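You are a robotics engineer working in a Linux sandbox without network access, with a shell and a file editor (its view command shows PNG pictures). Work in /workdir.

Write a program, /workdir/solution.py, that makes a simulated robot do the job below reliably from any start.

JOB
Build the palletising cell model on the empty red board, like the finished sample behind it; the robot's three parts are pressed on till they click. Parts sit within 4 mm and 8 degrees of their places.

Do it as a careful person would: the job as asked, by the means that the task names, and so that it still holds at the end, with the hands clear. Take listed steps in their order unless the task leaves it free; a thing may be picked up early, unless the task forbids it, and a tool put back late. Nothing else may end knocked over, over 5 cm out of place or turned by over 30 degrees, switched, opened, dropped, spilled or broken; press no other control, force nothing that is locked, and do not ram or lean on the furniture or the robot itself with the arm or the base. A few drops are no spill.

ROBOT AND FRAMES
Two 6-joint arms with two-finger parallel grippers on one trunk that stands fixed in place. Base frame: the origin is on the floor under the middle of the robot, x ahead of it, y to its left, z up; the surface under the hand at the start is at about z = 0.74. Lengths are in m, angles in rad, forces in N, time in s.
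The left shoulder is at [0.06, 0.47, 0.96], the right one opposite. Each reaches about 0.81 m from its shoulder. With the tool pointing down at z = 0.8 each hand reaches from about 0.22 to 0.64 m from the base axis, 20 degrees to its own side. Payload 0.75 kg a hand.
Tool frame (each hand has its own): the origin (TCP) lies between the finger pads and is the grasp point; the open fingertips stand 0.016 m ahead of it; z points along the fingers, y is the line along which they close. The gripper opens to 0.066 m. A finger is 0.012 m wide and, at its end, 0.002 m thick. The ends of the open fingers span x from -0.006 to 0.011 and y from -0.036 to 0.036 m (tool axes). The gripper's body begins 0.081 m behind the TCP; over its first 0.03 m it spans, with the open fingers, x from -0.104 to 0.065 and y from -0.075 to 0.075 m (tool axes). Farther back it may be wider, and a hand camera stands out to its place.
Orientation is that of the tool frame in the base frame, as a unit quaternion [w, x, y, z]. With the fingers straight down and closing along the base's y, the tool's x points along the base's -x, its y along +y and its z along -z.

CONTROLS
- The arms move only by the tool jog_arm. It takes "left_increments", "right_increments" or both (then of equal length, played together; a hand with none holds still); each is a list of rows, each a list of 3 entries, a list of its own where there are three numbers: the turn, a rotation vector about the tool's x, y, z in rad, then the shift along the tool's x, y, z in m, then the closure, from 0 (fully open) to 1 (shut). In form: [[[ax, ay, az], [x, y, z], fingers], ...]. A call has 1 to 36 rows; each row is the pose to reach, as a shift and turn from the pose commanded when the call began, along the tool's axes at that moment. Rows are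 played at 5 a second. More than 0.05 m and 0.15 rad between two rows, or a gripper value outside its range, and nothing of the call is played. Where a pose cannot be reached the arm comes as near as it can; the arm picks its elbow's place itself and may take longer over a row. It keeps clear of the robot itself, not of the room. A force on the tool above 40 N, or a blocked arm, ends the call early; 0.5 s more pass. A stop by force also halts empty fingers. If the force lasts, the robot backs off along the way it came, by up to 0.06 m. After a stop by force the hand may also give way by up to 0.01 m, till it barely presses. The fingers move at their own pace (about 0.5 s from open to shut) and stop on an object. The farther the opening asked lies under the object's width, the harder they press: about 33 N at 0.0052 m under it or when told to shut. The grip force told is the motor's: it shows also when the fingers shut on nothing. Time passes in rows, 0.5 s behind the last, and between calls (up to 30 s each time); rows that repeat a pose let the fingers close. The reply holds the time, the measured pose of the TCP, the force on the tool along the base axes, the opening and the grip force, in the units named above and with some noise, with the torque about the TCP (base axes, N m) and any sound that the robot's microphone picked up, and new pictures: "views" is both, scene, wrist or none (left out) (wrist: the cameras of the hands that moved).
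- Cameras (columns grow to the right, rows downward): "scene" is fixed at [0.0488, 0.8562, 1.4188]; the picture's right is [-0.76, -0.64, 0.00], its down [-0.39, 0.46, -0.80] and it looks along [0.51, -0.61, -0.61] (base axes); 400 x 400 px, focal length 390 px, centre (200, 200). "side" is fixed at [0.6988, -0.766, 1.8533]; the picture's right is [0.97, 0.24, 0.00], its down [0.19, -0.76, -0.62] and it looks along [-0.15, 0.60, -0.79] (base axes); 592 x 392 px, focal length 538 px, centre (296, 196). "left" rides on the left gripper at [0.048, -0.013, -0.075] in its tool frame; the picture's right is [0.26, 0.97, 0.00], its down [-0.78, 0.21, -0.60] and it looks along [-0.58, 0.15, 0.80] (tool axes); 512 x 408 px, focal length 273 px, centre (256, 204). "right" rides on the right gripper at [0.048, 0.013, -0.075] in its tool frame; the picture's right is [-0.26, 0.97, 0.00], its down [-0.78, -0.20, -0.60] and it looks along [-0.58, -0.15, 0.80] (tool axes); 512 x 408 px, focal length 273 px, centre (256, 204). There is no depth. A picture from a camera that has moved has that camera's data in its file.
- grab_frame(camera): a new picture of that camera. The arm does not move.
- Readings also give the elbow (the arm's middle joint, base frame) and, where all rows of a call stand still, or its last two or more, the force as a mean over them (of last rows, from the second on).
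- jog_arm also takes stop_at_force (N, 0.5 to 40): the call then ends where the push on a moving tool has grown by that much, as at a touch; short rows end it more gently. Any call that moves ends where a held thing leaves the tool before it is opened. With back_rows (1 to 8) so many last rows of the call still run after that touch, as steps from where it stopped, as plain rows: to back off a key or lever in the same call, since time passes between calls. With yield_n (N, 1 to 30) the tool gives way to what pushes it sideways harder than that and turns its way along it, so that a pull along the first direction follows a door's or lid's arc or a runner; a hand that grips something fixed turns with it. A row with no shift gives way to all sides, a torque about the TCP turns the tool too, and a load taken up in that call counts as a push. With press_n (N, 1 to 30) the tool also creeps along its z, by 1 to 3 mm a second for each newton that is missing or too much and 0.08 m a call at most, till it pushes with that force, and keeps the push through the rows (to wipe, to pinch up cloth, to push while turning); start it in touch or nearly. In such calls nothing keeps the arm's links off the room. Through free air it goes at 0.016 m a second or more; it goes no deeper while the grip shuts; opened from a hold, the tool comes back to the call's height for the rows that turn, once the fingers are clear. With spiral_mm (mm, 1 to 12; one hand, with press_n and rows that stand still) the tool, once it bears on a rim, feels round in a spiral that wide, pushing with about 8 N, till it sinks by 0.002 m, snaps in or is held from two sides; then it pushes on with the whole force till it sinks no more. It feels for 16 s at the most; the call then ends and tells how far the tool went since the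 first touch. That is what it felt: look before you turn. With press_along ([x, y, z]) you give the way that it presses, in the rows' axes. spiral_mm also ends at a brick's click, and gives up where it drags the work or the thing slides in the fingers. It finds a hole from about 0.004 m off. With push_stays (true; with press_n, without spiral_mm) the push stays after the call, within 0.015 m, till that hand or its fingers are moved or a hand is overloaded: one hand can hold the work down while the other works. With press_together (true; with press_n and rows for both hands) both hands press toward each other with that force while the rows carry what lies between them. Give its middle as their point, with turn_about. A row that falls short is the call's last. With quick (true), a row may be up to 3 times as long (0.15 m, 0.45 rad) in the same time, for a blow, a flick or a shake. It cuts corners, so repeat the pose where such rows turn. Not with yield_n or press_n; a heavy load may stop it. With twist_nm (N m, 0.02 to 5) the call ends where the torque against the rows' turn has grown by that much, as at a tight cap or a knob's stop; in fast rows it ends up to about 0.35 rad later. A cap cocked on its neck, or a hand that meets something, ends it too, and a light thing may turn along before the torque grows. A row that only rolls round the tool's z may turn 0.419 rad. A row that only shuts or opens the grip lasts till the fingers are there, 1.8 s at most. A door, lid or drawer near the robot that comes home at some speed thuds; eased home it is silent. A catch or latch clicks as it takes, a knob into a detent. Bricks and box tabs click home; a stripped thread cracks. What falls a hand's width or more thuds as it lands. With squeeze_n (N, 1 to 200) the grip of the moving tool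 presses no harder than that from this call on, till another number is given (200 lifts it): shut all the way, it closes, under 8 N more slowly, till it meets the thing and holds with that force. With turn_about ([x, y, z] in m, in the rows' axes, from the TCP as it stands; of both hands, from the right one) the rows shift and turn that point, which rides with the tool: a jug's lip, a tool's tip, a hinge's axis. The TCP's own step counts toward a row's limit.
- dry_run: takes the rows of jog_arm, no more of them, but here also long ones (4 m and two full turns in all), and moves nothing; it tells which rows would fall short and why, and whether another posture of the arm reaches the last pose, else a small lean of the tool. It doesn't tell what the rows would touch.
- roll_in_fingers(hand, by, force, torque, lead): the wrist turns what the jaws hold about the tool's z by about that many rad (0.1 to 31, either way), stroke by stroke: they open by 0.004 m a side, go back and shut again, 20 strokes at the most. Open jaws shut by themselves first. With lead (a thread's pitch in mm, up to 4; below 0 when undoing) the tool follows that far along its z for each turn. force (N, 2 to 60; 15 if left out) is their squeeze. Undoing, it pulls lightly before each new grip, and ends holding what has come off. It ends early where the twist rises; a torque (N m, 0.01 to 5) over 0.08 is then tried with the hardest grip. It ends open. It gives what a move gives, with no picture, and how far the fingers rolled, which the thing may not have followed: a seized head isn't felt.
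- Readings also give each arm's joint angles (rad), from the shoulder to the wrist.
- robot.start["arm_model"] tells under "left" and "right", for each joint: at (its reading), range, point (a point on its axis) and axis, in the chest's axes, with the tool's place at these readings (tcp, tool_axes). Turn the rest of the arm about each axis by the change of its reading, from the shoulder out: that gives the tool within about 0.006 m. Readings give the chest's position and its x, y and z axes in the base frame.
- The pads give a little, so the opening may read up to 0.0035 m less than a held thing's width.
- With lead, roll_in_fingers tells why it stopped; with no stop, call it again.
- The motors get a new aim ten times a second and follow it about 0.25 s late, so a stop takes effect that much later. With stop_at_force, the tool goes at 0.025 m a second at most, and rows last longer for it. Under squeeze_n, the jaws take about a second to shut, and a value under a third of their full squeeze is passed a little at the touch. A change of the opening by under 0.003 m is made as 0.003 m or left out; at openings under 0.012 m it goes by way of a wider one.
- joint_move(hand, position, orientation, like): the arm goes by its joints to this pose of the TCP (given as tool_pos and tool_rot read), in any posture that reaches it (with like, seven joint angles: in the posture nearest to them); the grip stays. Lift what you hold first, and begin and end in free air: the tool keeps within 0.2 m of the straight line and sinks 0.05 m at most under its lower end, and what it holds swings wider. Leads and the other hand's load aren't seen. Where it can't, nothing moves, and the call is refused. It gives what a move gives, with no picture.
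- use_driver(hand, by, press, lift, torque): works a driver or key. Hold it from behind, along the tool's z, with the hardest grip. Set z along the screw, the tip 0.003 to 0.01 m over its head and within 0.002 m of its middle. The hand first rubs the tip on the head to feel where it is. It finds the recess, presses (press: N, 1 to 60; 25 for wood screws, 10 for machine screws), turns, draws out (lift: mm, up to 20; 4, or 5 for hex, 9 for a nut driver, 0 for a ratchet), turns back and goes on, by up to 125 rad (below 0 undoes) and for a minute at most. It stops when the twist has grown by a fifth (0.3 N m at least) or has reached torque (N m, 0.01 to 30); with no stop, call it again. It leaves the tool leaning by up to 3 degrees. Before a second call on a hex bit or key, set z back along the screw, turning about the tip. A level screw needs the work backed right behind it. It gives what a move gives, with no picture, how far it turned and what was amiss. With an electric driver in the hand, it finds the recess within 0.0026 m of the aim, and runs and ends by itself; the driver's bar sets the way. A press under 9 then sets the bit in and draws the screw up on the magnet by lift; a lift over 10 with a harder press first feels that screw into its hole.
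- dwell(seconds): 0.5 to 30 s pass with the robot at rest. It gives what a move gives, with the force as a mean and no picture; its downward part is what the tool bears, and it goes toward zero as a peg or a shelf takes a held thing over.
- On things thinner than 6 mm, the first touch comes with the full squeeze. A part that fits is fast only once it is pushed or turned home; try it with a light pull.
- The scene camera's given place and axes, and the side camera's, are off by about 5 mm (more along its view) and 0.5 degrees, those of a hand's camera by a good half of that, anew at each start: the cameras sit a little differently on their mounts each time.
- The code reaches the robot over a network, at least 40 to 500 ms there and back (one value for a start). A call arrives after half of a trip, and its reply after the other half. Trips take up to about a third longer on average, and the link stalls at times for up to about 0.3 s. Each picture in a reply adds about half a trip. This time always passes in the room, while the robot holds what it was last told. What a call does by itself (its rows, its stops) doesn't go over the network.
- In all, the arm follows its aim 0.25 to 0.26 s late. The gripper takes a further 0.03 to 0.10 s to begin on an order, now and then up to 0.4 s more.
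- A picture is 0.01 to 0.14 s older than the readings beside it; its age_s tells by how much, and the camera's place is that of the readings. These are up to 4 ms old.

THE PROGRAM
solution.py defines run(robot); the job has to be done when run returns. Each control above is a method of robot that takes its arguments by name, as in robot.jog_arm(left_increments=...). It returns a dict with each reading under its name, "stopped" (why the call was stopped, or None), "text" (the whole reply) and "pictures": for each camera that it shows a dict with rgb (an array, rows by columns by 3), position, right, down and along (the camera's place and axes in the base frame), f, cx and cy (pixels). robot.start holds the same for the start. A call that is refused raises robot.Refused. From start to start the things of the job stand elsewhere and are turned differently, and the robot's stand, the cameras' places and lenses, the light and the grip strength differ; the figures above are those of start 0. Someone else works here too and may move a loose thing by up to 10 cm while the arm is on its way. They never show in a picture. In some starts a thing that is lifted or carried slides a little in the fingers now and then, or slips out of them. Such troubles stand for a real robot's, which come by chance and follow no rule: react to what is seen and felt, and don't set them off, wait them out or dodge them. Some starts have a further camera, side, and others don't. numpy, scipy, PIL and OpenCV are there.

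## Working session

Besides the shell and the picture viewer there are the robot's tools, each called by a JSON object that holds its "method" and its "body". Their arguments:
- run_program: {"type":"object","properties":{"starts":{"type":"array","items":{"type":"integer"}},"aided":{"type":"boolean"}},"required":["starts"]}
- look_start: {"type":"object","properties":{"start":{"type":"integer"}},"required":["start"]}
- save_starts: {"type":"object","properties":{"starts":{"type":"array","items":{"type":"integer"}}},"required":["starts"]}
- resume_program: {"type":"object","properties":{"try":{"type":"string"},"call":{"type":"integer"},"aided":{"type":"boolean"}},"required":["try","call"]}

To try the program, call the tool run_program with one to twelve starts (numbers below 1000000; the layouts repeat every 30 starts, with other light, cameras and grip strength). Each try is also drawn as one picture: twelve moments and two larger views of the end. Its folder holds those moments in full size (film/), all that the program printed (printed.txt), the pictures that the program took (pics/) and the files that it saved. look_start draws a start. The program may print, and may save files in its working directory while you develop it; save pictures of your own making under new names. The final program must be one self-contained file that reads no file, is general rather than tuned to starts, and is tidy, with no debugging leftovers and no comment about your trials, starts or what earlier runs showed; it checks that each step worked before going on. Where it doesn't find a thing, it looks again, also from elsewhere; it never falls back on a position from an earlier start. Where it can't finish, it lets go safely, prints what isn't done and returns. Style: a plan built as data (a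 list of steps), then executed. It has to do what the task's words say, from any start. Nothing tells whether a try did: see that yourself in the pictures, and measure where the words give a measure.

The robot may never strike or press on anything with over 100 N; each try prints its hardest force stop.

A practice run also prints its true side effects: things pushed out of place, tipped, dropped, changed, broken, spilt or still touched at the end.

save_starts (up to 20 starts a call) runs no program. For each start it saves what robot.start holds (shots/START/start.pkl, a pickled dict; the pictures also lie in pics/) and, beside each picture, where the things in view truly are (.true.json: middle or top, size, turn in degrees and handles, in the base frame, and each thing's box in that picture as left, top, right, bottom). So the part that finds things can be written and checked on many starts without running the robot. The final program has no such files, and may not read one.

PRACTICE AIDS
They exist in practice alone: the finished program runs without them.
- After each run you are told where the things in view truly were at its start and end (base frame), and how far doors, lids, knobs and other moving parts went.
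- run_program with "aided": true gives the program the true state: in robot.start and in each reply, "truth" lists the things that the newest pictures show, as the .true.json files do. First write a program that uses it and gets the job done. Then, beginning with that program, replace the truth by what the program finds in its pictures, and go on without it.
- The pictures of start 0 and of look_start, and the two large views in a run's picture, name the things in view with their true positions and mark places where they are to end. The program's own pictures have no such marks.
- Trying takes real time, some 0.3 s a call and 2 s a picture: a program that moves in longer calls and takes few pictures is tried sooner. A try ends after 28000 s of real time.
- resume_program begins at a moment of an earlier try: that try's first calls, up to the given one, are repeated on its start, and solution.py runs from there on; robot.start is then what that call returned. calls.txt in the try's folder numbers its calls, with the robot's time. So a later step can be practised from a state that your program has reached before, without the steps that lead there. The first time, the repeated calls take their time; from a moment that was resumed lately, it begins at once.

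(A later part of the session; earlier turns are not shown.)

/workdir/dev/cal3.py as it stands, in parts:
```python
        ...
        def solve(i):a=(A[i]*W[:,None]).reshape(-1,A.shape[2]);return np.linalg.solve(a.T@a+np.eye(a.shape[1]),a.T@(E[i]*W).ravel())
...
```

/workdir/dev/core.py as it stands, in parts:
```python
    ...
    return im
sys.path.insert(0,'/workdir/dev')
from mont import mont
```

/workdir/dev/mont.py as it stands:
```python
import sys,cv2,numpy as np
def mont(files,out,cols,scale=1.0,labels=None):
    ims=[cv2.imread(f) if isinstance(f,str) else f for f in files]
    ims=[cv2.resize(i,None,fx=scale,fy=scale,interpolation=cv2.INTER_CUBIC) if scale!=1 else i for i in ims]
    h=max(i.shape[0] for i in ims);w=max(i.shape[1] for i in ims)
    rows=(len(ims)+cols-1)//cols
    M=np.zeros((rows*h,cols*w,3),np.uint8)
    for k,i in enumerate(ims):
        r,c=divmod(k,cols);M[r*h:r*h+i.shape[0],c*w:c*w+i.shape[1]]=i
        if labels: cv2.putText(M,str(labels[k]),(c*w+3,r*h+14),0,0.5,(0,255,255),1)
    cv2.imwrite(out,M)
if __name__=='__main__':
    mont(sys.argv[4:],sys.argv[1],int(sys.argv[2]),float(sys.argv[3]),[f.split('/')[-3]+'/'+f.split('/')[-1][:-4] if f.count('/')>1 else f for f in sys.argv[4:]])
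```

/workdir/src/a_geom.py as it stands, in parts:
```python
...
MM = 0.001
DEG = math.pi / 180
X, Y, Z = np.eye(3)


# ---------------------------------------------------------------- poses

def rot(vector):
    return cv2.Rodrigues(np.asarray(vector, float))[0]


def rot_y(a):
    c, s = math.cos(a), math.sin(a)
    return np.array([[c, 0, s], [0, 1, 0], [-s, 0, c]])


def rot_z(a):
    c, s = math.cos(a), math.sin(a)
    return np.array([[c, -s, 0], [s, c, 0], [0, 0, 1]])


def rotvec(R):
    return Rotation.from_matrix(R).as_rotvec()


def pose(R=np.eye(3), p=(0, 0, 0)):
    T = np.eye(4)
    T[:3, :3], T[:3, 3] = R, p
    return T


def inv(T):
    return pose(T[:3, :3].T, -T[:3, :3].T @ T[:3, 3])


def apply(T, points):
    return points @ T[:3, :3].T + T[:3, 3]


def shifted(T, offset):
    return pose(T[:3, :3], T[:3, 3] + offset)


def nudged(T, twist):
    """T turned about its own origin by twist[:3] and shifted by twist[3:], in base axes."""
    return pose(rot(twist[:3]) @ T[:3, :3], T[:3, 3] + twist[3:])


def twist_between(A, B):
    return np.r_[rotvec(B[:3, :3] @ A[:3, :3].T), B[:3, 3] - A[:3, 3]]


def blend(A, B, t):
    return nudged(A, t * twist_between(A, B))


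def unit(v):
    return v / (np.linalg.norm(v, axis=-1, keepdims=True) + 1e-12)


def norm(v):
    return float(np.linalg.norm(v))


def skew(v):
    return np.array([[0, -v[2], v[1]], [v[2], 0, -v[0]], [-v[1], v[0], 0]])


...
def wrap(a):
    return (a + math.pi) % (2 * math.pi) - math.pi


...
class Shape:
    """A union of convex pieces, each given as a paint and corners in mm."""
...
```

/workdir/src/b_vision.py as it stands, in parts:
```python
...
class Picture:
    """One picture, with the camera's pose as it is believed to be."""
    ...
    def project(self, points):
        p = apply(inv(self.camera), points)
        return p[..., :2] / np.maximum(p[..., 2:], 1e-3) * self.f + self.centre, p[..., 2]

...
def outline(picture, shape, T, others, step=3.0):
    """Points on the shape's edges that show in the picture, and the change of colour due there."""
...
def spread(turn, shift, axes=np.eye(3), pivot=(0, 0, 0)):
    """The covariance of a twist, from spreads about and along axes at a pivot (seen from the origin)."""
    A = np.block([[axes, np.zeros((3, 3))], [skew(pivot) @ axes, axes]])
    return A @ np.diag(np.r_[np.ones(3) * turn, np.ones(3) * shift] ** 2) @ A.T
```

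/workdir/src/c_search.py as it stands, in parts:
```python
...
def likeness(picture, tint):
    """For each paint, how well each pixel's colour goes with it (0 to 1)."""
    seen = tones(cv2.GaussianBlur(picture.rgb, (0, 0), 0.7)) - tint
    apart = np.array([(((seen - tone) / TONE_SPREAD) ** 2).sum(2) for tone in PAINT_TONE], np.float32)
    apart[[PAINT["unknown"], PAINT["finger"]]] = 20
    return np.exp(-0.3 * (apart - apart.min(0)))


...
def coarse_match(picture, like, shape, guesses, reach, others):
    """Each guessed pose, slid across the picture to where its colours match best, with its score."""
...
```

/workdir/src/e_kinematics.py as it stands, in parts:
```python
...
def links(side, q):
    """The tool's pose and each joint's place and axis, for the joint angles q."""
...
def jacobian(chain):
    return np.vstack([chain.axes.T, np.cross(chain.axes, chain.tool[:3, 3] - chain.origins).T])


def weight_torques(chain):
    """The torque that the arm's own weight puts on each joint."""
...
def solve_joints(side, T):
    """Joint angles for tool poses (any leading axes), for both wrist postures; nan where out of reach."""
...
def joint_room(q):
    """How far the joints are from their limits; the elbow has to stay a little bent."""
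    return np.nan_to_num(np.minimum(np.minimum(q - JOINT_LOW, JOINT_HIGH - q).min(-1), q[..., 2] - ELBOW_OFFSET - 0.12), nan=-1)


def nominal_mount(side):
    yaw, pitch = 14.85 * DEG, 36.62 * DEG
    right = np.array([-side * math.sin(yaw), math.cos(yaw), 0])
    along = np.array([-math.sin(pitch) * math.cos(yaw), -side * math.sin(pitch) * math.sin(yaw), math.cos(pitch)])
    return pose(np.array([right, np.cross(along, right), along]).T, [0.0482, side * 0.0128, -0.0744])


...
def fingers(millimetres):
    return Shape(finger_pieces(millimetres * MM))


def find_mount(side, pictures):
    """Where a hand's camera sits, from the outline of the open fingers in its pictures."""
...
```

```bash
cd /workdir; cat > src/f_arm.py <<'E'


# ---------------------------------------------------------------- moving an arm

SAG = np.array([0, -2.7, -1.0, -10, -5.5, -15]) * 1e-3
PLAY = np.array([3.5, 7.0, 2.0, 3.5, 5.0, 5.0]) * 1e-3
PLAY_UNDER_LOAD = np.array([0, 1.5, 1.3, 0, 0, 0]) * 1e-3
STIFFNESS = np.array([43, 300, 230, 25, 45, 15])


class Calibration:
    """A Kalman filter for how the hand truly lies, given the joint readings.

    Its state: joint offsets, flex under the arm's weight, a twist of the whole arm,
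    a twist of the hand, and a remainder that holds only near the last posture.
    """
    SPREAD = np.r_[[0.022] * 6, 0, 0.002, 0.004, 0.015, 0.01, 0.02, [0.035] * 3, [0.01] * 3,
                   [0.008] * 3, [0.002] * 3, [0.004] * 3, [0.001] * 3]
    REMAINDER = slice(24, 30)

    def __init__(self, side):
        self.side, self.pivot = side, np.array([0.4, -0.2 * side, 0.9])
        self.state, self.cov = np.zeros(30), np.diag(self.SPREAD ** 2)

    def frames(self):
        s = self.state
        return nudged(pose(p=self.pivot), s[12:18]) @ pose(p=-self.pivot), pose(rot(s[18:21]), s[21:24])

    def tool(self, q):
        s, (whole, hand) = self.state, self.frames()
        bent = q + s[:6] + s[6:12] * weight_torques(links(self.side, q))
        return nudged(whole @ links(self.side, bent).tool @ hand, s[self.REMAINDER])

    def slopes(self, q):
        chain = links(self.side, q)
        J, R, none = jacobian(chain), chain.tool[:3, :3], np.zeros((3, 3))
        whole = np.block([[np.eye(3), none], [-skew(chain.tool[:3, 3] - self.pivot), np.eye(3)]])
        return np.hstack([J, J * weight_torques(chain), whole, np.block([[R, none], [none, R]]), np.eye(6)])

    def doubt(self, q):
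        A = self.slopes(q)
        return A @ self.cov @ A.T

    def postures(self, T):
        """Roughly the joint readings that put the tool at the poses T."""
        whole, hand = self.frames()
        typical = self.state[:6] + self.state[6:12] * [0, 9, 5, 0, 0.2, 0]
        return solve_joints(self.side, inv(whole) @ T @ inv(hand)) - typical

    def joints(self, T, near):
        """Exactly the joint readings that put the tool at T."""
        q = near + wrap(self.postures(T) - near)
        q = q[np.argmin(np.abs(q - near).sum(1))]
        for _ in range(3 if np.isfinite(q).all() else 0):
            J = jacobian(links(self.side, q)) * np.r_[[0.2] * 3, [1] * 3][:, None]
            miss = twist_between(self.tool(q), T) * np.r_[[0.2] * 3, [1] * 3]
            q = q + np.linalg.solve(J.T @ J + 2e-5 * np.eye(6), J.T @ miss)
        return q

    def moved_by(self, distance):
        keep = np.ones(30)
        keep[self.REMAINDER] = math.exp(-distance / 0.6)
        self.state *= keep
        self.cov = self.cov * np.outer(keep, keep) + np.diag((1 - keep ** 2) * self.SPREAD ** 2)
        self.cov[self.REMAINDER, self.REMAINDER] += np.diag(0.03 * keep[-1] * self.SPREAD[self.REMAINDER] ** 2)

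    def learn(self, q, twist, info):
        """Takes in that the tool lies off by twist, as found from this filter's doubt and info."""
        A = self.slopes(q)
        gain = self.cov @ A.T
        doubt = A @ gain
        self.state += gain @ np.linalg.solve(doubt, twist)
        self.cov -= gain @ np.linalg.solve(np.eye(6) + info @ doubt, info) @ gain.T


class Arm:
    """One arm. Poses are where the tool truly is; joint play and sag are allowed for."""

    def __init__(self, robot, name):
        self.robot, self.name, self.side = robot, name, SIDES[name]
        self.calibration = Calibration(self.side)
        self.mount = nominal_mount(self.side)
        self.q, self.closure, self.heard = None, 0.0, ""
        self.lag_state, self.lag_cov = np.zeros((6, 2)), np.tile(np.eye(2) * 0.003 ** 2, (6, 1, 1))
        self.read(robot.start)
        self.aim = self.q + self.lag(self.q, 0)

    def read(self, reply):
        seven = reply[self.name + "_joint angles"]
        w, x, y, z = reply[self.name + "_tool_rot"]
        self.width = reply[self.name + "_width"]
        self.set_reading(pose(Rotation.from_quat([x, y, z, w]).as_matrix(), reply[self.name + "_tool_pos"]),
                         np.delete(seven, 2), 0.8e-3, 0.4e-3)

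    def set_reading(self, T, q, turn_noise, joint_noise):
        weight = np.r_[[1 / turn_noise] * 3, [1 / 0.12e-3] * 3]
        chain = links(self.side, q)
        J = jacobian(chain) * weight[:, None]
        q = q + np.linalg.solve(J.T @ J + np.eye(6) / joint_noise ** 2, J.T @ (weight * twist_between(chain.tool, T)))
        travelled = 0.0 if self.q is None else np.abs(q - self.q) @ [1, 1, 1, 0.5, 0.5, 0.3]
        if travelled > 0.005:
            self.calibration.moved_by(travelled)
            self.lag_cov += np.eye(2) * 0.002 ** 2 * min(1, travelled / 0.3)
        self.q = q

    @property
    def tool(self):
        return self.calibration.tool(self.q)

    def lag(self, q, heading):
        """How far the command has to lead each joint that moves the given way (0: rests mid-play)."""
        torque = weight_torques(links(self.side, q))
        play = PLAY + PLAY_UNDER_LOAD * np.abs(torque) + self.lag_state[:, 1]
        return SAG * torque + self.lag_state[:, 0] + heading * np.maximum(play, 0.001)

    def learn_lag(self, lead, heading, noise):
        surprise = lead - self.lag(self.q, heading)
        for j in np.flatnonzero(heading):
            h = np.array([1, heading[j]])
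            gain = self.lag_cov[j] @ h / (h @ self.lag_cov[j] @ h + noise ** 2)
            self.lag_state[j] += gain * np.clip(surprise[j], -0.01, 0.01)
            self.lag_cov[j] += np.eye(2) * 0.0007 ** 2 - np.outer(gain, h @ self.lag_cov[j])

    def swing(self, q):
        """Goes by the joints to the readings q."""
        heading = np.where(np.abs(q - self.q) > 0.05, np.sign(q - self.q), 0)
        aim = np.clip(q + self.lag(q, heading), JOINT_LOW + 0.005, JOINT_HIGH - 0.005)
        T = links(self.side, aim).tool
        x, y, z, w = Rotation.from_matrix(T[:3, :3]).as_quat()
        reply = self.robot.joint_move(hand=self.name, position=T[:3, 3].tolist(), orientation=[w, x, y, z],
                                      like=np.insert(aim, 2, 0).tolist())
        self.aim = aim
        self.read(reply)
        return reply

    def play(self, aims, closures=None, **options):
        """Plays commanded joint angles as rows."""
        closures = [self.closure] * len(aims) if closures is None else closures
        back = inv(links(self.side, self.aim).tool)
        steps = [back @ links(self.side, aim).tool for aim in aims]
        rows = [[rotvec(T[:3, :3]).tolist(), T[:3, 3].tolist(), float(c)] for T, c in zip(steps, closures)]
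        reply = self.robot.jog_arm(**{self.name + "_increments": rows}, **options)
        self.read(reply)
        self.closure = closures[-1]
        self.aim = self.q + self.lag(self.q, 0) if reply["stopped"] else aims[-1]
        return reply

    def glide(self, target, step=0.012, free=True, **options):
        """Moves the tool straight to the target, and then rests each joint in the middle of its play."""
        start, q, aims = self.tool, self.q, []
        span = twist_between(start, target)
        count = int(min(30, 1 + max(norm(span[3:]) / step, norm(span[:3]) / 0.07)))
        shares = np.r_[np.arange(1, count) / count, 1 - 0.2 / count, 1]
        heading, anchor = np.zeros(6), self.q
        for share in shares:
            q = self.calibration.joints(blend(start, target, share), q)
            if not np.isfinite(q).all():
                raise Trouble("the arm cannot follow a straight line there")
            going = np.abs(q - anchor) > 0.0004
            heading, anchor = np.where(going, np.sign(q - anchor), heading), np.where(going, q, anchor)
            aims.append(q + self.lag(q, heading))
        reply = self.play(aims + [aims[-1]] * 2 + [q + self.lag(q, 0)], **options)
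        if free and not reply["stopped"]:
            self.learn_lag(aims[-1] - self.q, heading, 0.0006)
        return reply

    def settle(self, target, tolerance=0.0004, step=0.012, tries=5):
        """Glides to the target and corrects till the readings agree."""
        for _ in range(tries):
            miss = twist_between(self.tool, target)
            if norm(miss[3:]) + 0.08 * norm(miss[:3]) < tolerance:
                return True
            self.glide(target, step)
        return False

    def grip(self, opening):
        closure = 1 - np.clip(opening / FULL_OPENING, 0, 1)
        return self.play([self.aim] * 3, [closure] * 3)

    def look(self):
        picture = Picture(self.robot.grab_frame(camera=self.name)["pictures"][self.name])
        self.set_reading(picture.camera @ inv(nominal_mount(self.side)), self.q, 0.3e-3, 0.01)
        picture.camera = self.tool @ self.mount
        return picture
E
cat >> src/a_geom.py <<'E'
E
python - <<'E'
s=open('/workdir/src/a_geom.py').read()
s=s.replace("X, Y, Z = np.eye(3)\n","X, Y, Z = np.eye(3)\n\n\nclass Trouble(Exception):\n    \"\"\"A move or a check did not work out; the step is taken up again from a new look.\"\"\"\n")
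open('/workdir/src/a_geom.py','w').write(s)
E
cat > dev/lab.py <<'E'

import pickle,time
SC=np.r_[[1/DEG]*3,[1000]*3]
np.set_printoptions(precision=2,suppress=True,linewidth=200)
class Rec:
    def __init__(s,robot):s.robot=robot;s.start=robot.start;s.Refused=robot.Refused;s.n=0;s.f=open('calls.log','w');s.last=robot.start
    def __getattr__(s,name):
        def f(**k):
            s.n+=1
            try:r=getattr(s.robot,name)(**k)
            except s.Refused as e:print('REFUSED',s.n,name,e);raise
            s.last={**s.last,**r};s.f.write(f'--- {s.n} {name} {str(k)[:200]}\n{r["text"]}\n');s.f.flush();return r
        return f
LOG=open('log.txt','w')
def say(*a):print(*a,file=LOG,flush=True)
def extra(r):return [l for l in r['text'].split('\n') if not l.startswith(('left_','right_','chest','time_s'))]
SURVEY=np.array([[-0.1,0.2,1.3,0,2.0,-0.3],[0.2,0.3,1.2,0,1.9,-0.2],[0.5,0.5,0.9,0,1.6,-0.9],[0.9,0.5,0.9,0,2.0,-0.5]])
PARK=np.array([0,-0.3,1.7,0,1.6,0])
BO=Shape(BOARD)
def carry_twist(frm,to):return np.block([[np.eye(3),np.zeros((3,3))],[-skew(to-frm),np.eye(3)]])
def fing(a):return [(fingers(round(a.width*1000)),a.tool)]
def register(a,p,B,others=(),coarse=False):
    T=a.tool;A=-carry_twist(T[:3,3],B[:3,3]);cov=A@a.calibration.doubt(a.q)@A.T;st=None
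    if coarse:
        c=coarse_match(p,likeness(p,np.zeros(3,np.float32)),BO,[B@pose(rot_z(x*DEG)) for x in(-4,0,4)],40,fing(a))
        if not c:return
        st=c[0][2]
    m=fit(p,BO,B,cov,fing(a)+list(others),24 if coarse else 6,start=st)
    if m.share>.45 and m.count>(400 if coarse else 60):
        tw=twist_between(T,B@inv(m.pose)@T);a.calibration.learn(a.q,tw,A.T@m.info@A*.3);p.camera=a.tool@a.mount
        say('reg',a.name,round(m.share,2),int(m.count),tw*SC)
    else:say('reg failed',round(m.share,2),int(m.count))
def tru(robot,name):
    return [pose(rot_z(t['yaw']*DEG),[*t['centre'][:2],t['foot_top_z'][0]]) for t in robot.last['truth'] if t['name']==name]
def setup(robot):
    arms={h:Arm(robot,h) for h in SIDES};B=tru(robot,'model board')[0]
    for a in arms.values():
        T=a.tool;T[2,3]=1.1;a.swing(a.calibration.joints(T,a.q));a.swing(PARK)
    for h,a in arms.items():
        P=[Picture(robot.start['pictures'][h])]
        for k,q in enumerate(SURVEY[2:]):
            a.swing(q);robot.dwell(seconds=.5);p=a.look()
            if k==0:a.mount=find_mount(a.side,P+[p]);p.camera=a.tool@a.mount
            register(a,p,B,coarse=True)
        a.swing(PARK)
    return arms,B
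def grasp_pose(point,closing,approach,pad=(.003,0,.008)):
    y=unit(np.array(closing,float));z=unit(np.array(approach,float));R=np.array([np.cross(y,z),y,z]).T
    return pose(R,point-R@pad)
def go(a,T):
    q=a.calibration.postures(T);ok=joint_room(q)>.02
    if not ok.any():raise Trouble('unreachable')
    q=q[ok][np.abs(q[ok]-a.q).sum(1).argmin()];return a.swing(a.calibration.joints(T,q))
def dump(p,items,others,name):
    im=(255*(p.rgb[...,::-1]/255.)**.7).astype(np.uint8);im=cv2.resize(im,None,fx=2,fy=2,interpolation=cv2.INTER_CUBIC)
    for k,(sh,T) in enumerate(items):
        L=outline(p,sh,T,[x for j,x in enumerate(items) if j!=k]+list(others),3)
        if len(L.points):
            for q in (p.project(apply(T,L.points))[0]+.5)*2-.5:cv2.circle(im,(int(round(q[0]*8)),int(round(q[1]*8))),7,(0,255,0),-1,cv2.LINE_AA,3)
    cv2.imwrite(name+'.jpg',im)
E
cat > dev/exp7.py <<'E'
def run(robot):
    robot=Rec(robot);base0=tru(robot,'robot base')[0];arms,B=setup(robot);a=arms['right'];rng=np.random.default_rng(0)
    BA=Shape(BASE)
    # servo test
    T=grasp_pose(np.array([.4,-.1,.9]),Y,-Z);go(a,T)
    for k in range(10):
        G=nudged(T,rng.normal(size=6)*np.r_[[.03]*3,[.02]*3]*(1 if k%2==0 else .08)) if k%2==0 else nudged(a.tool,rng.normal(size=6)*np.r_[[.005]*3,[.001]*3]);o=[]
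        for i in range(3):a.glide(G);m=twist_between(a.tool,G)*SC;o.append(f'{norm(m[:3]):.2f}/{norm(m[3:]):.2f}')
        a.read(robot.dwell(seconds=3));m=twist_between(a.tool,G)*SC;say(k,o,f'after 3s {norm(m[:3]):.2f}/{norm(m[3:]):.2f}',robot.last['right_contact_force'],a.lag_state.T*1000)
    # base
    P=base0;seat=B@at(*BASE_SEAT,DECK);best=None
    for yaw in(0,90,180,270):
      for tilt in(0,-15,15):
        g=grasp_pose(np.array([0,0,.026]),rot_z(yaw*DEG)@Y,rot_z(yaw*DEG)@rot_y(tilt*DEG)@-Z)
        r=min(joint_room(a.calibration.postures(U@g))[0] for U in(shifted(P,.08*Z),P,seat,shifted(seat,.08*Z)))-abs(tilt)*.01
        if best is None or r>best[0]:best=(r,g,yaw,tilt)
    g=best[1];say('grasp',best[0],best[2:])
    go(a,shifted(P@g,.15*Z));a.settle(shifted(P@g,.05*Z),.002)
    p=a.look();c=coarse_match(p,likeness(p,np.zeros(3,np.float32)),BA,[P],50,fing(a));m=fit(p,BA,P,spread([1*DEG,1*DEG,4*DEG],[.01,.01,.004]),fing(a),12,start=c[0][2]);say('base',m.share,twist_between(P,m.pose)*SC);P=m.pose;dump(p,[(BA,P)],fing(a),'a1')
    a.settle(P@g);p=a.look();m=fit(p,BA,P,spread(1*DEG,.002),fing(a),12);say('at grasp',m.share,twist_between(P,m.pose)*SC);P=m.pose;dump(p,[(BA,P)],fing(a),'a2')
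    a.grip(0);say('width',a.width,robot.last['right_gripper_force']);H=inv(a.tool)@P
    a.glide(shifted(a.tool,.05*Z),free=False);go(a,shifted(seat@g,.08*Z));a.settle(shifted(seat,.025*Z)@inv(H),.002)
    for k,h in enumerate((.013,.013,None)):
        p=a.look();register(a,p,B,[(BA,a.tool@H)]);m=fit(p,BA,a.tool@H,spread(2*DEG,.002),fing(a)+[(BO,B)],12);say('held',m.share,twist_between(a.tool@H,m.pose)*SC,'to seat',twist_between(seat,m.pose)*SC);H=inv(a.tool)@m.pose;dump(p,[(BA,m.pose),(BO,B)],fing(a),f'b{k}')
        if h:a.settle(shifted(seat,h*Z)@inv(H))
    for h in(6,3,0,-3,-6,-10,-15,-20,-26,-32,-40,-50):
        r=a.glide(shifted(seat,h*MM*Z)@inv(H),.004,free=False);say(h,twist_between(seat,a.tool@H)*SC,r['right_contact_force'],extra(r))
        if 'click' in r['text'] or r['stopped']:break
    p=a.look();register(a,p,B,[(BA,a.tool@H)]);m=fit(p,BA,a.tool@H,spread(2*DEG,.002),fing(a)+[(BO,B)],12);say('end',m.share,twist_between(a.tool@H,m.pose)*SC,'to seat',twist_between(seat,m.pose)*SC);dump(p,[(BA,m.pose),(BO,B)],fing(a),'c')
    a.play([a.q+a.lag(a.q,0)]*2);a.grip(.066);a.glide(shifted(a.tool,.05*Z))
    p=a.look();register(a,p,B,[(BA,seat)]);m=fit(p,BA,seat,spread(2*DEG,.002),fing(a)+[(BO,B)],12);say('after',m.share,twist_between(seat,m.pose)*SC);dump(p,[(BA,m.pose),(BO,B)],fing(a),'d')
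    # how close may the hands come
    a.swing(SURVEY[3]);l=arms['left'];c=np.array([.42,0,.98])
    go(a,grasp_pose(c-.1*Y,X,unit(np.array([0,1,-.8]))));a.grip(.01);go(l,grasp_pose(c+.1*Y,-X,unit(np.array([0,-1,-.8]))));l.grip(.03)
    a.settle(grasp_pose(c-.0*Y,X,unit(np.array([0,1,-.8]))),.001)
    for d in(.08,.06,.05,.04,.03,.02):
        G=grasp_pose(c+d*Y,-X,unit(np.array([0,-1,-.8])));r=l.glide(G);say('near',d,twist_between(G,l.tool)*SC,extra(r))
    dump(l.look(),fing(a),fing(l),'e')
E
cat > dev/mk.sh <<'E'
#!/bin/sh
cd /workdir; cat src/[a-y]_*.py dev/lab.py dev/$1.py > solution.py; python -m py_compile solution.py
E
chmod +x dev/mk.sh; dev/mk.sh exp7
```

```text
(no output)
```

{"method": "run_program", "body": {"starts": [1], "aided": true}}

```text
start 1: the program ran to its end; ended at 209 s after 114 calls; force stops 1, the hardest at 40 N; side effects: none; picture: runs/012_start1/film.png
truly, at the start (base frame, m): model board middle [0.469, 0.01, 0.755], turned -89.0 degrees; magazine post middle [0.583, 0.397, 0.798], turned -93.0 degrees; model fence middle [0.61, -0.227, 0.789], turned -23.0 degrees; magazine post middle [0.58, 0.349, 0.798], turned -93.0 degrees; model fence middle [0.59, -0.273, 0.789], turned -23.0 degrees; magazine post middle [0.578, 0.302, 0.798], turned -93.0 degrees; model fence middle [0.571, -0.319, 0.789], turned -23.0 degrees; model beacon middle [0.575, 0.254, 0.798], turned -93.0 degrees; model pallet middle [0.415, -0.288, 0.748], turned -100.0 degrees; model cabinet middle [0.438, 0.286, 0.783], turned 165.0 degrees; model wheel middle [0.487, 0.358, 0.752], turned 147.0 degrees; model wheel middle [0.337, 0.304, 0.752], turned -97.0 degrees; model wheel middle [0.712, 0.37, 0.752], turned 139.0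 degrees; model wheel middle [0.302, 0.08, 0.752], turned 15.0 degrees; model wheel middle [0.368, 0.442, 0.752], turned 100.0 degrees; robot base middle [0.287, -0.253, 0.763], turned 136.0 degrees
truly, at the end (base frame, m): model board middle [0.47, 0.01, 0.755], turned -89.0 degrees; magazine post middle [0.583, 0.397, 0.798], turned -93.0 degrees; model fence middle [0.61, -0.227, 0.789], turned -23.0 degrees; magazine post middle [0.58, 0.349, 0.798], turned -93.0 degrees; model fence middle [0.59, -0.273, 0.789], turned -23.0 degrees; magazine post middle [0.578, 0.302, 0.798], turned -93.0 degrees; model fence middle [0.571, -0.319, 0.789], turned -23.0 degrees; model beacon middle [0.575, 0.254, 0.798], turned -93.0 degrees; model pallet middle [0.415, -0.288, 0.748], turned -100.0 degrees; model cabinet middle [0.438, 0.286, 0.783], turned 165.0 degrees; model wheel middle [0.487, 0.358, 0.752], turned 147.0 degrees; model wheel middle [0.337, 0.304, 0.752], turned -97.0 degrees; model wheel middle [0.712, 0.37, 0.752], turned 139.0 degrees; model wheel middle [0.302, 0.08, 0.752], turned 15.0 degrees; model wheel middle [0.368, 0.442, 0.752], turned 100.0 degrees; robot base middle [0.434, 0.021, 0.781], turned -89.0 degrees
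```

```bash
cd /workdir; d=$(ls -d runs/* | tail -1); ls $d; cat $d/log.txt | cut -c1-260
```

```text
a1.jpg
a2.jpg
b0.jpg
b1.jpg
b2.jpg
c.jpg
calls.log
calls.txt
d.jpg
e.jpg
film
film.png
log.txt
pics
printed.txt
solution.py
reg left 0.63 805 [ 2.97 -2.92 -1.77 -0.99 -3.26 -5.6 ]
reg left 0.68 802 [-0.81 -0.05  0.03  2.8  -3.5   8.14]
reg right 0.72 849 [-0.45 -1.01  2.39 -1.48  1.36 -5.22]
reg right 0.76 771 [0.9  0.72 0.05 3.75 4.78 2.56]
0 ['0.10/1.17', '0.23/0.74', '0.22/1.91'] after 3s 0.24/1.56 [4.3, 3.7, -0.4] [[-0.12 -2.5  -2.24 -0.3   0.87 -0.27]
 [ 0.12 -2.7  -1.86 -0.3  -2.36 -1.33]]
1 ['0.39/1.05', '0.28/1.97', '0.41/3.15'] after 3s 0.37/3.04 [1.5, 2.0, 0.1] [[ 1.28 -0.05 -1.55  1.3   0.25  1.29]
 [-0.61 -2.07 -5.03 -2.31 -3.2  -2.16]]
2 ['0.26/1.53', '0.28/1.41', '0.07/0.63'] after 3s 0.09/0.62 [4.7, 4.7, 0.4] [[ 0.03 -0.27 -1.59  1.33  0.56  1.45]
 [-0.63 -1.18 -5.06 -3.56 -4.05 -2.23]]
3 ['0.15/1.37', '0.30/1.50', '0.21/2.13'] after 3s 0.22/2.19 [4.6, 4.9, 0.4] [[ 0.88 -0.41 -2.63  0.59 -0.11  1.02]
 [-1.18 -1.32 -4.01 -2.97 -3.84 -2.48]]
4 ['0.11/1.08', '0.31/1.26', '0.03/0.34'] after 3s 0.03/1.11 [-2.1, -3.3, -2.2] [[ 0.41 -2.21  0.63  0.5   0.47  0.36]
 [-0.71  0.48 -0.75 -3.01 -5.43 -1.28]]
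5 ['0.21/1.41', '0.15/0.38', '0.28/1.18'] after 3s 0.27/1.14 [0.7, 1.3, -1.2] [[ 0.47 -0.93  0.65  0.39  0.41  0.41]
 [-0.66  1.76 -0.76 -2.9  -5.49 -1.23]]
6 ['0.39/2.26', '0.34/2.53', '0.13/1.55'] after 3s 0.17/1.63 [1.1, 1.4, 0.3] [[ 0.76  1.04  0.16  0.34 -0.21  2.56]
 [-1.17 -1.73 -0.27 -2.85 -7.4  -3.06]]
7 ['0.16/1.13', '0.38/3.03', '0.21/0.33'] after 3s 0.18/0.55 [1.6, 3.3, 0.6] [[ 0.43 -0.68 -1.56  0.12  0.57  1.6 ]
 [-0.84 -2.76 -5.71 -2.2  -6.63 -2.09]]
8 ['0.21/1.16', '0.14/0.31', '0.10/0.35'] after 3s 0.12/0.54 [-1.0, -0.5, -2.6] [[ 0.85  0.15 -1.16 -0.08  0.49  3.39]
 [-0.42 -2.59 -4.56 -3.22 -5.82 -0.29]]
9 ['0.13/0.52', '0.16/0.67', '0.05/0.40'] after 3s 0.09/0.77 [1.5, 1.2, -1.1] [[ 0.94  1.06 -2.38  0.99  0.88  2.73]
 [-0.51 -1.68 -3.33 -3.47 -5.42  0.37]]
grasp 0.051061450420498616 (0, 15)
base 0.6452194048677139 [-0.3  -0.21 -0.09  0.08  1.28 -3.61]
at grasp 0.6053614999991767 [ 0.97  0.22 -0.02 -0.15 -0.05 -0.37]
width 0.0395 33.3
reg right 0.78 615 [-0.1  -0.22  0.07  1.51 -0.19  0.44]
held 0.4246643516341083 [-0.34  0.3  -1.   -0.27 -0.97 -0.65] to seat [-0.61  0.28 -0.77  0.57 -2.96 24.36]
reg right 0.8 557 [ 0.08 -0.02 -0.03 -0.1  -0.18  0.12]
held 0.4517614740705669 [ 1.39 -0.08  0.14  0.63  1.34  1.58] to seat [ 1.45 -0.3  -0.02  0.76  0.8  13.85]
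reg right 0.79 616 [-0.08  0.04  0.05  0.07  0.05 -0.14]
held 0.41852786363059835 [-1.21  0.22 -0.38 -1.07 -1.46 -2.3 ] to seat [-1.19 -0.1  -0.43  0.09 -1.95 13.58]
6 [-0.    0.23 -0.09 -1.04  0.2   6.25] [-6.2, -7.3, -2.3] ["right joints allow a turn about the tool's z of: [0.698, -5.411]"]
3 [ 0.26  0.23 -0.03 -0.82  1.61  7.05] [-9.6, -10.8, -0.8] ["right joints allow a turn about the tool's z of: [0.698, -5.411]"]
0 [ 0.41  0.14 -0.34 -0.36  2.13  6.87] [7.5, 8.3, 5.8] ["right joints allow a turn about the tool's z of: [0.698, -5.411]"]
-3 [ 0.44 -0.   -0.34 -0.36  2.03  6.8 ] [-9.8, -9.8, 3.8] ["right joints allow a turn about the tool's z of: [0.698, -5.411]"]
-6 [ 0.5   0.04 -0.51  0.    2.29  6.65] [-8.3, -10.6, 9.5] ["right joints allow a turn about the tool's z of: [0.698, -5.411]"]
-10 [ 0.71  0.11 -0.54  0.31  2.23  6.78] [-12.2, -15.8, 10.9] ["right joints allow a turn about the tool's z of: [0.698, -5.411]"]
-15 [ 0.64  0.19 -0.56  0.06  2.06  6.94] [-3.8, -3.8, 0.6] ["right joints allow a turn about the tool's z of: [0.698, -5.411]", 'stops so far: 1, the hardest at 40 N', 'stopped in row 10 (right hand): the force on the tool passed its limit at 40 N (the readin
reg right 0.8 547 [ 0.11 -0.06 -0.05 -0.04 -0.18  0.35]
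end 0.38594938405148754 [-1.04  0.16 -0.34 -0.14 -0.5  -0.41] to seat [-0.43  0.28 -0.94 -0.14  0.61  6.93]
reg right 0.76 961 [-0.01 -0.09 -0.01 -0.03  0.28 -0.  ]
after 0.5210305352126672 [-0.77 -1.3   0.16  1.08  1.03  8.56]
near 0.08 [ 0.03  0.07  0.21  0.2   0.46 -0.43] ["left joints allow a turn about the tool's z of: [4.538, -1.396]", 'stops so far: 1, the hardest at 40 N']
near 0.06 [-0.19  0.04  0.04 -0.53 -1.09  0.38] ["left joints allow a turn about the tool's z of: [4.712, -1.396]", 'stops so far: 1, the hardest at 40 N']
near 0.05 [ 0.17 -0.01 -0.03  0.76  0.17  0.1 ] ["left joints allow a turn about the tool's z of: [4.712, -1.396]", 'stops so far: 1, the hardest at 40 N']
near 0.04 [ 0.03  0.1  -0.17  0.2  -0.02 -0.74] ["left joints allow a turn about the tool's z of: [4.712, -1.396]", 'stops so far: 1, the hardest at 40 N']
near 0.03 [-0.14 -0.06  0.13 -1.12 -0.94  0.61] ["left joints allow a turn about the tool's z of: [4.712, -1.222]", 'stops so far: 1, the hardest at 40 N']
near 0.02 [-0.08 -0.16 -0.    0.15  0.7   0.53] ["left joints allow a turn about the tool's z of: [4.712, -1.222]", 'stops so far: 1, the hardest at 40 N']
```

```bash
cd /workdir; d=runs/012_start1; python dev/mont.py view/a.png 3 0.6 $d/a2.jpg $d/b1.jpg $d/b2.jpg $d/c.jpg $d/d.jpg $d/e.jpg; grep -n "stopped in" $d/calls.log | head; grep -n -B3 -A12 "stopped in" $d/calls.log | grep -v left_ | cut -c1-400; cat $d/calls.txt | sed -n 60,100p | cut -c1-150
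```

```text
1766:stopped in row 10 (right hand): the force on the tool passed its limit at 40 N (the readings are from after the stop); the commanded pose is now the measured one
1763-chest position: [0.0, 0.0, 0.96]
1764-chest axes: [[1.0, 0.0001, 0.0001], [-0.0001, 1.0, 0.0], [-0.0001, 0.0, 1.0]]
1765-stops so far: 1, the hardest at 40 N
1766:stopped in row 10 (right hand): the force on the tool passed its limit at 40 N (the readings are from after the stop); the commanded pose is now the measured one
1767---- 93 grab_frame {'camera': 'right'}
1768-taken
1769---- 94 jog_arm {'right_increments': [[[4.568109892155157e-05, -0.0025227477210517514, -0.00024128773294296006], [-0.00071453036418756, -5.110784522616152e-05, -0.0002493840697973537], 1.0], [[4.568109892155157e-05, 
1770-time_s: 173.3
60 115.9 s joint_move
61 119.2 s jog_arm
62 119.3 s grab_frame
63 122.1 s jog_arm
64 123.7 s jog_arm
65 125.4 s jog_arm
66 127.1 s jog_arm
67 128.7 s jog_arm
68 128.9 s grab_frame
69 130.5 s jog_arm
70 132.9 s jog_arm
71 136.5 s joint_move
72 139.0 s jog_arm
73 139.2 s grab_frame
74 141.3 s jog_arm
75 143.0 s jog_arm
76 144.6 s jog_arm
77 146.4 s jog_arm
78 148.0 s jog_arm
79 148.2 s grab_frame
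80 150.0 s jog_arm
81 151.7 s jog_arm
82 153.3 s jog_arm
83 155.0 s jog_arm
84 156.7 s jog_arm
85 156.8 s grab_frame
86 158.9 s jog_arm
87 160.6 s jog_arm
88 162.4 s jog_arm
89 164.5 s jog_arm
90 166.8 s jog_arm
91 169.2 s jog_arm
92 171.9 s jog_arm
93 172.0 s grab_frame
94 173.3 s jog_arm
95 174.7 s jog_arm
96 177.2 s jog_arm
97 177.3 s grab_frame
98 180.5 s joint_move
99 182.9 s joint_move
100 184.6 s jog_arm
```

View /workdir/view/a.png

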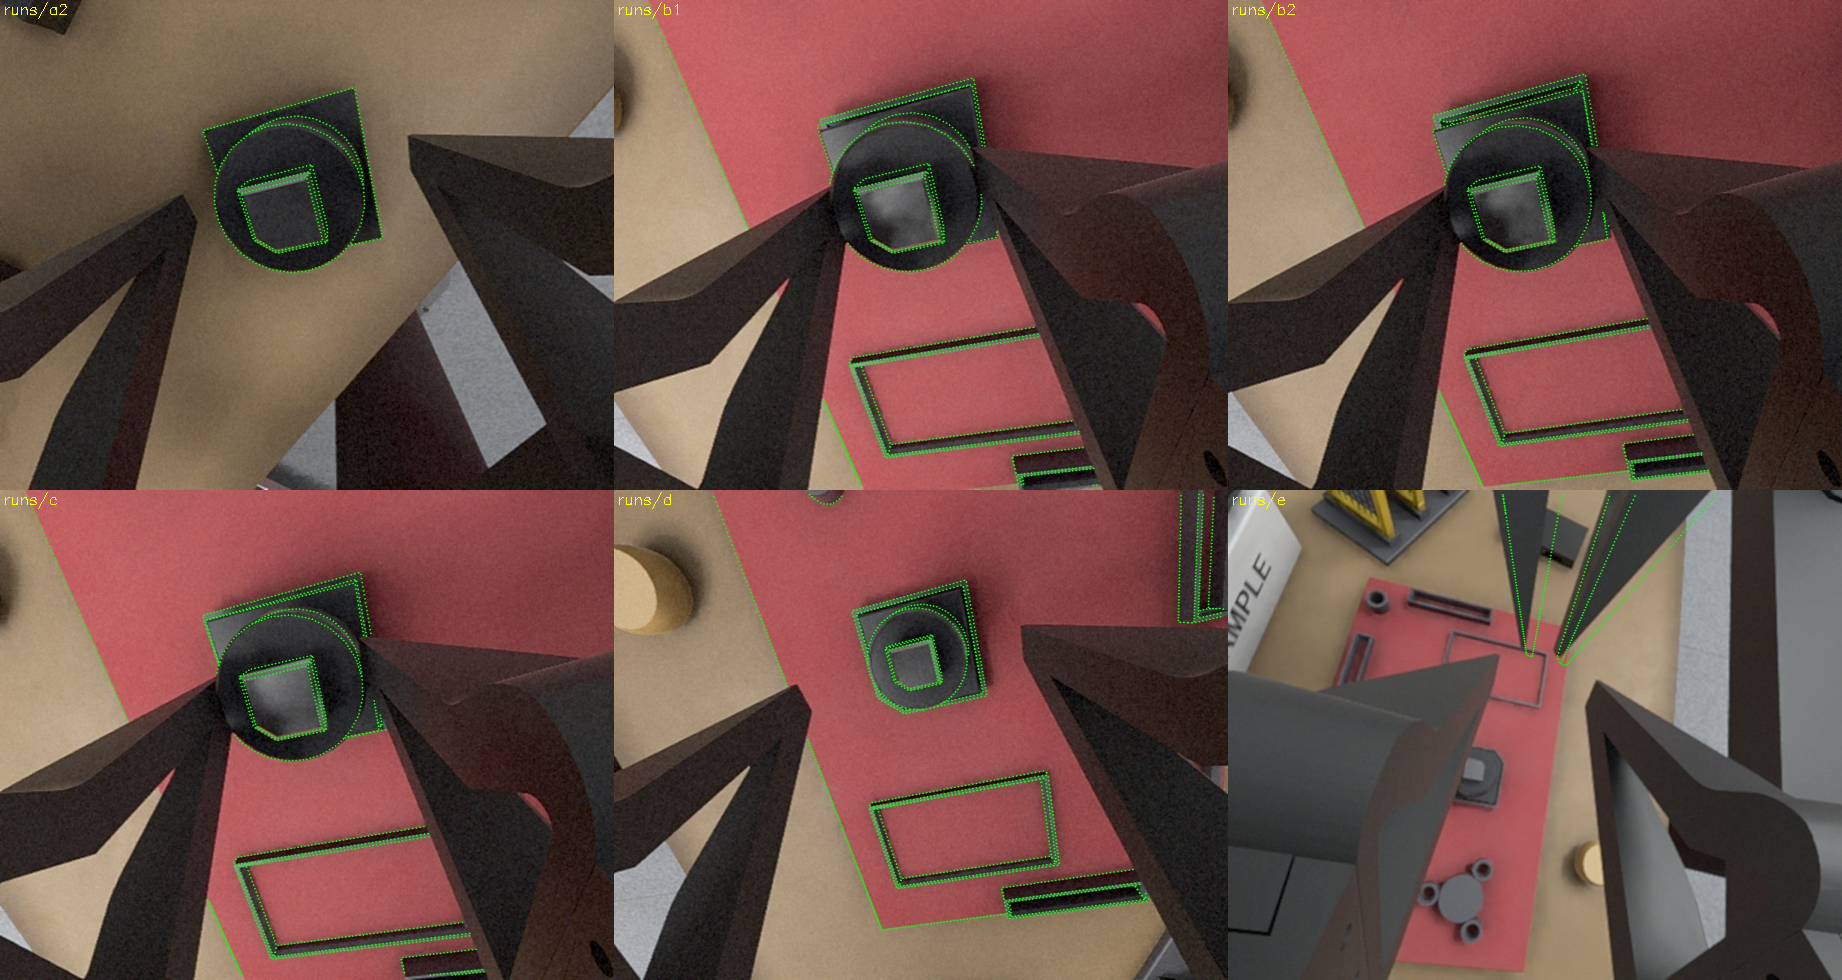

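```bash
cd /workdir; cat > dev/exp8.py <<'E'
def run(robot):
    robot=Rec(robot);arms={h:Arm(robot,h) for h in SIDES};a=arms['right'];D=[]
    l=arms['left'];T=l.tool;T[2,3]=1.1;l.swing(l.calibration.joints(T,l.q));l.swing(PARK)
    go(a,grasp_pose(np.array([.42,-.1,.95]),Y,unit(np.array([.1,.1,-1]))));q0=a.q+a.lag(a.q,0)
    def rec(r,tag):D.append((tag,r['time_s'],a.aim.copy(),a.q.copy(),np.r_[r['right_moment'],r['right_contact_force']],np.delete(r['right_joint angles'],2)))
    k=np.array([.4,1.3,1,.5,.5,.5])
    for x in np.r_[0:26:1.5,26:-26:-1.5,-26:26:1.5]:rec(a.play([q0+x*k*1e-3]*2),'stair')
    for x in(0,):
        rec(a.play([q0]*2),'mid')
        for i in range(4):r=robot.dwell(seconds=2);a.read(r);rec(r,'mid')
    for amp in(30,-30,15,-15,18,21,24,-18,-21,-24):
        rec(a.play([q0+amp*k*1e-3]*2),'step')
        for i in range(2):r=robot.dwell(seconds=1);a.read(r);rec(r,'wait')
    pickle.dump(D,open('d.pkl','wb'))
E
dev/mk.sh exp8
```

```text
(no output)
```

{"method": "run_program", "body": {"starts": [1]}}

```text
start 1: the program crashed; ended at 114 s after 100 calls; force stops 0; side effects: none; picture: runs/013_start1/film.png
truly, at the start (base frame, m): model board middle [0.469, 0.01, 0.755], turned -89.0 degrees; magazine post middle [0.583, 0.397, 0.798], turned -93.0 degrees; model fence middle [0.61, -0.227, 0.789], turned -23.0 degrees; magazine post middle [0.58, 0.349, 0.798], turned -93.0 degrees; model fence middle [0.59, -0.273, 0.789], turned -23.0 degrees; magazine post middle [0.578, 0.302, 0.798], turned -93.0 degrees; model fence middle [0.571, -0.319, 0.789], turned -23.0 degrees; model beacon middle [0.575, 0.254, 0.798], turned -93.0 degrees; model pallet middle [0.415, -0.288, 0.748], turned -100.0 degrees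; model cabinet middle [0.438, 0.286, 0.783], turned 165.0 degrees; model wheel middle [0.487, 0.358, 0.752], turned 147.0 degrees; model wheel middle [0.337, 0.304, 0.752], turned -97.0 degrees; model wheel middle [0.712, 0.37, 0.752], turned 139.0 degrees; model wheel middle [0.302, 0.08, 0.752], turned 15.0 degrees; model wheel middle [0.368, 0.442, 0.752], turned 100.0 degrees; robot base middle [0.287, -0.253, 0.763], turned 136.0 degrees
truly, at the end (base frame, m): model board middle [0.469, 0.01, 0.755], turned -89.0 degrees; magazine post middle [0.583, 0.397, 0.798], turned -93.0 degrees; model fence middle [0.61, -0.227, 0.789], turned -23.0 degrees; magazine post middle [0.58, 0.349, 0.798], turned -93.0 degrees; model fence middle [0.59, -0.273, 0.789], turned -23.0 degrees; magazine post middle [0.578, 0.302, 0.798], turned -93.0 degrees; model fence middle [0.571, -0.319, 0.789], turned -23.0 degrees; model beacon middle [0.575, 0.254, 0.798], turned -93.0 degrees; model pallet middle [0.415, -0.288, 0.748], turned -100.0 degrees; model cabinet middle [0.438, 0.286, 0.783], turned 165.0 degrees; model wheel middle [0.487, 0.358, 0.752], turned 147.0 degrees; model wheel middle [0.337, 0.304, 0.752], turned -97.0 degrees; model wheel middle [0.712, 0.37, 0.752], turned 139.0 degrees; model wheel middle [0.302, 0.08, 0.752], turned 15.0 degrees; model wheel middle [0.368, 0.442, 0.752], turned 100.0 degrees; robot base middle [0.287, -0.253, 0.763], turned 136.0 degrees
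REFUSED 100 jog_arm row 1 steps farther than a row can; nothing moved
Traceback (most recent call last):
  File "solution.py", line 903, in run
    rec(a.play([q0+amp*k*1e-3]*2),'step')
        ~~~~~~^^^^^^^^^^^^^^^^^^^
  File "solution.py", line 789, in play
    reply = self.robot.jog_arm(**{self.name + "_increments": rows}, **options)
  File "solution.py", line 841, in f
    try:r=getattr(s.robot,name)(**k)
          ~~~~~~~~~~~~~~~~~~~~~^^^^^
Refused: row 1 steps farther than a row can; nothing moved
```

```bash
cd /workdir; d=$(ls -d runs/* | tail -1); cat > /tmp/a.py <<E
import sys;sys.path.insert(0,'/workdir/dev')
from core import *
D=pickle.load(open('$d/d.pkl','rb'));A=np.array([d[2] for d in D]);Q=np.array([d[3] for d in D]);t=np.array([d[1] for d in D])
tau=np.array([jacobian(links(1,d[3])).T@d[4] for d in D])
im=np.full((1260,1500,3),255,np.uint8)
for j in range(6):
    y0=j*210+105;sc=100/np.abs(A[:,j]-A[0,j]).max();cv2.line(im,(0,y0),(1500,y0),(200,200,200));cv2.putText(im,f'j{j} full {100/sc*1000:.0f} mrad',(5,y0-85),0,.5,(0,0,0))
    kp=np.polyfit(A[:,j]-Q[:,j],tau[:,j],1);print(j,kp,np.std(tau[:,j]-np.polyval(kp,A[:,j]-Q[:,j]))/abs(kp[0])*1000,'centre',-kp[1]/kp[0]*1000,weight_torques(links(1,Q[0]))[j])
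    for v,c in((A[:,j]-A[0,j],(255,0,0)),(Q[:,j]-Q[0,j],(0,0,255)),(tau[:,j]/kp[0],(0,160,0))):
        for i in range(len(D)):cv2.circle(im,(10+i*12,int(y0-v[i]*sc)),2,c,-1)
cv2.imwrite('view/a.png',im);print(np.diff(t)[:10])
E
python /tmp/a.py
```

```text
Traceback (most recent call last):
  File "/tmp/a.py", line 3, in <module>
    D=pickle.load(open('runs/013_start1/d.pkl','rb'));A=np.array([d[2] for d in D]);Q=np.array([d[3] for d in D]);t=np.array([d[1] for d in D])
                  ~~~~^^^^^^^^^^^^^^^^^^^^^^^^^^^^^^
FileNotFoundError: [Errno 2] No such file or directory: 'runs/013_start1/d.pkl'
```

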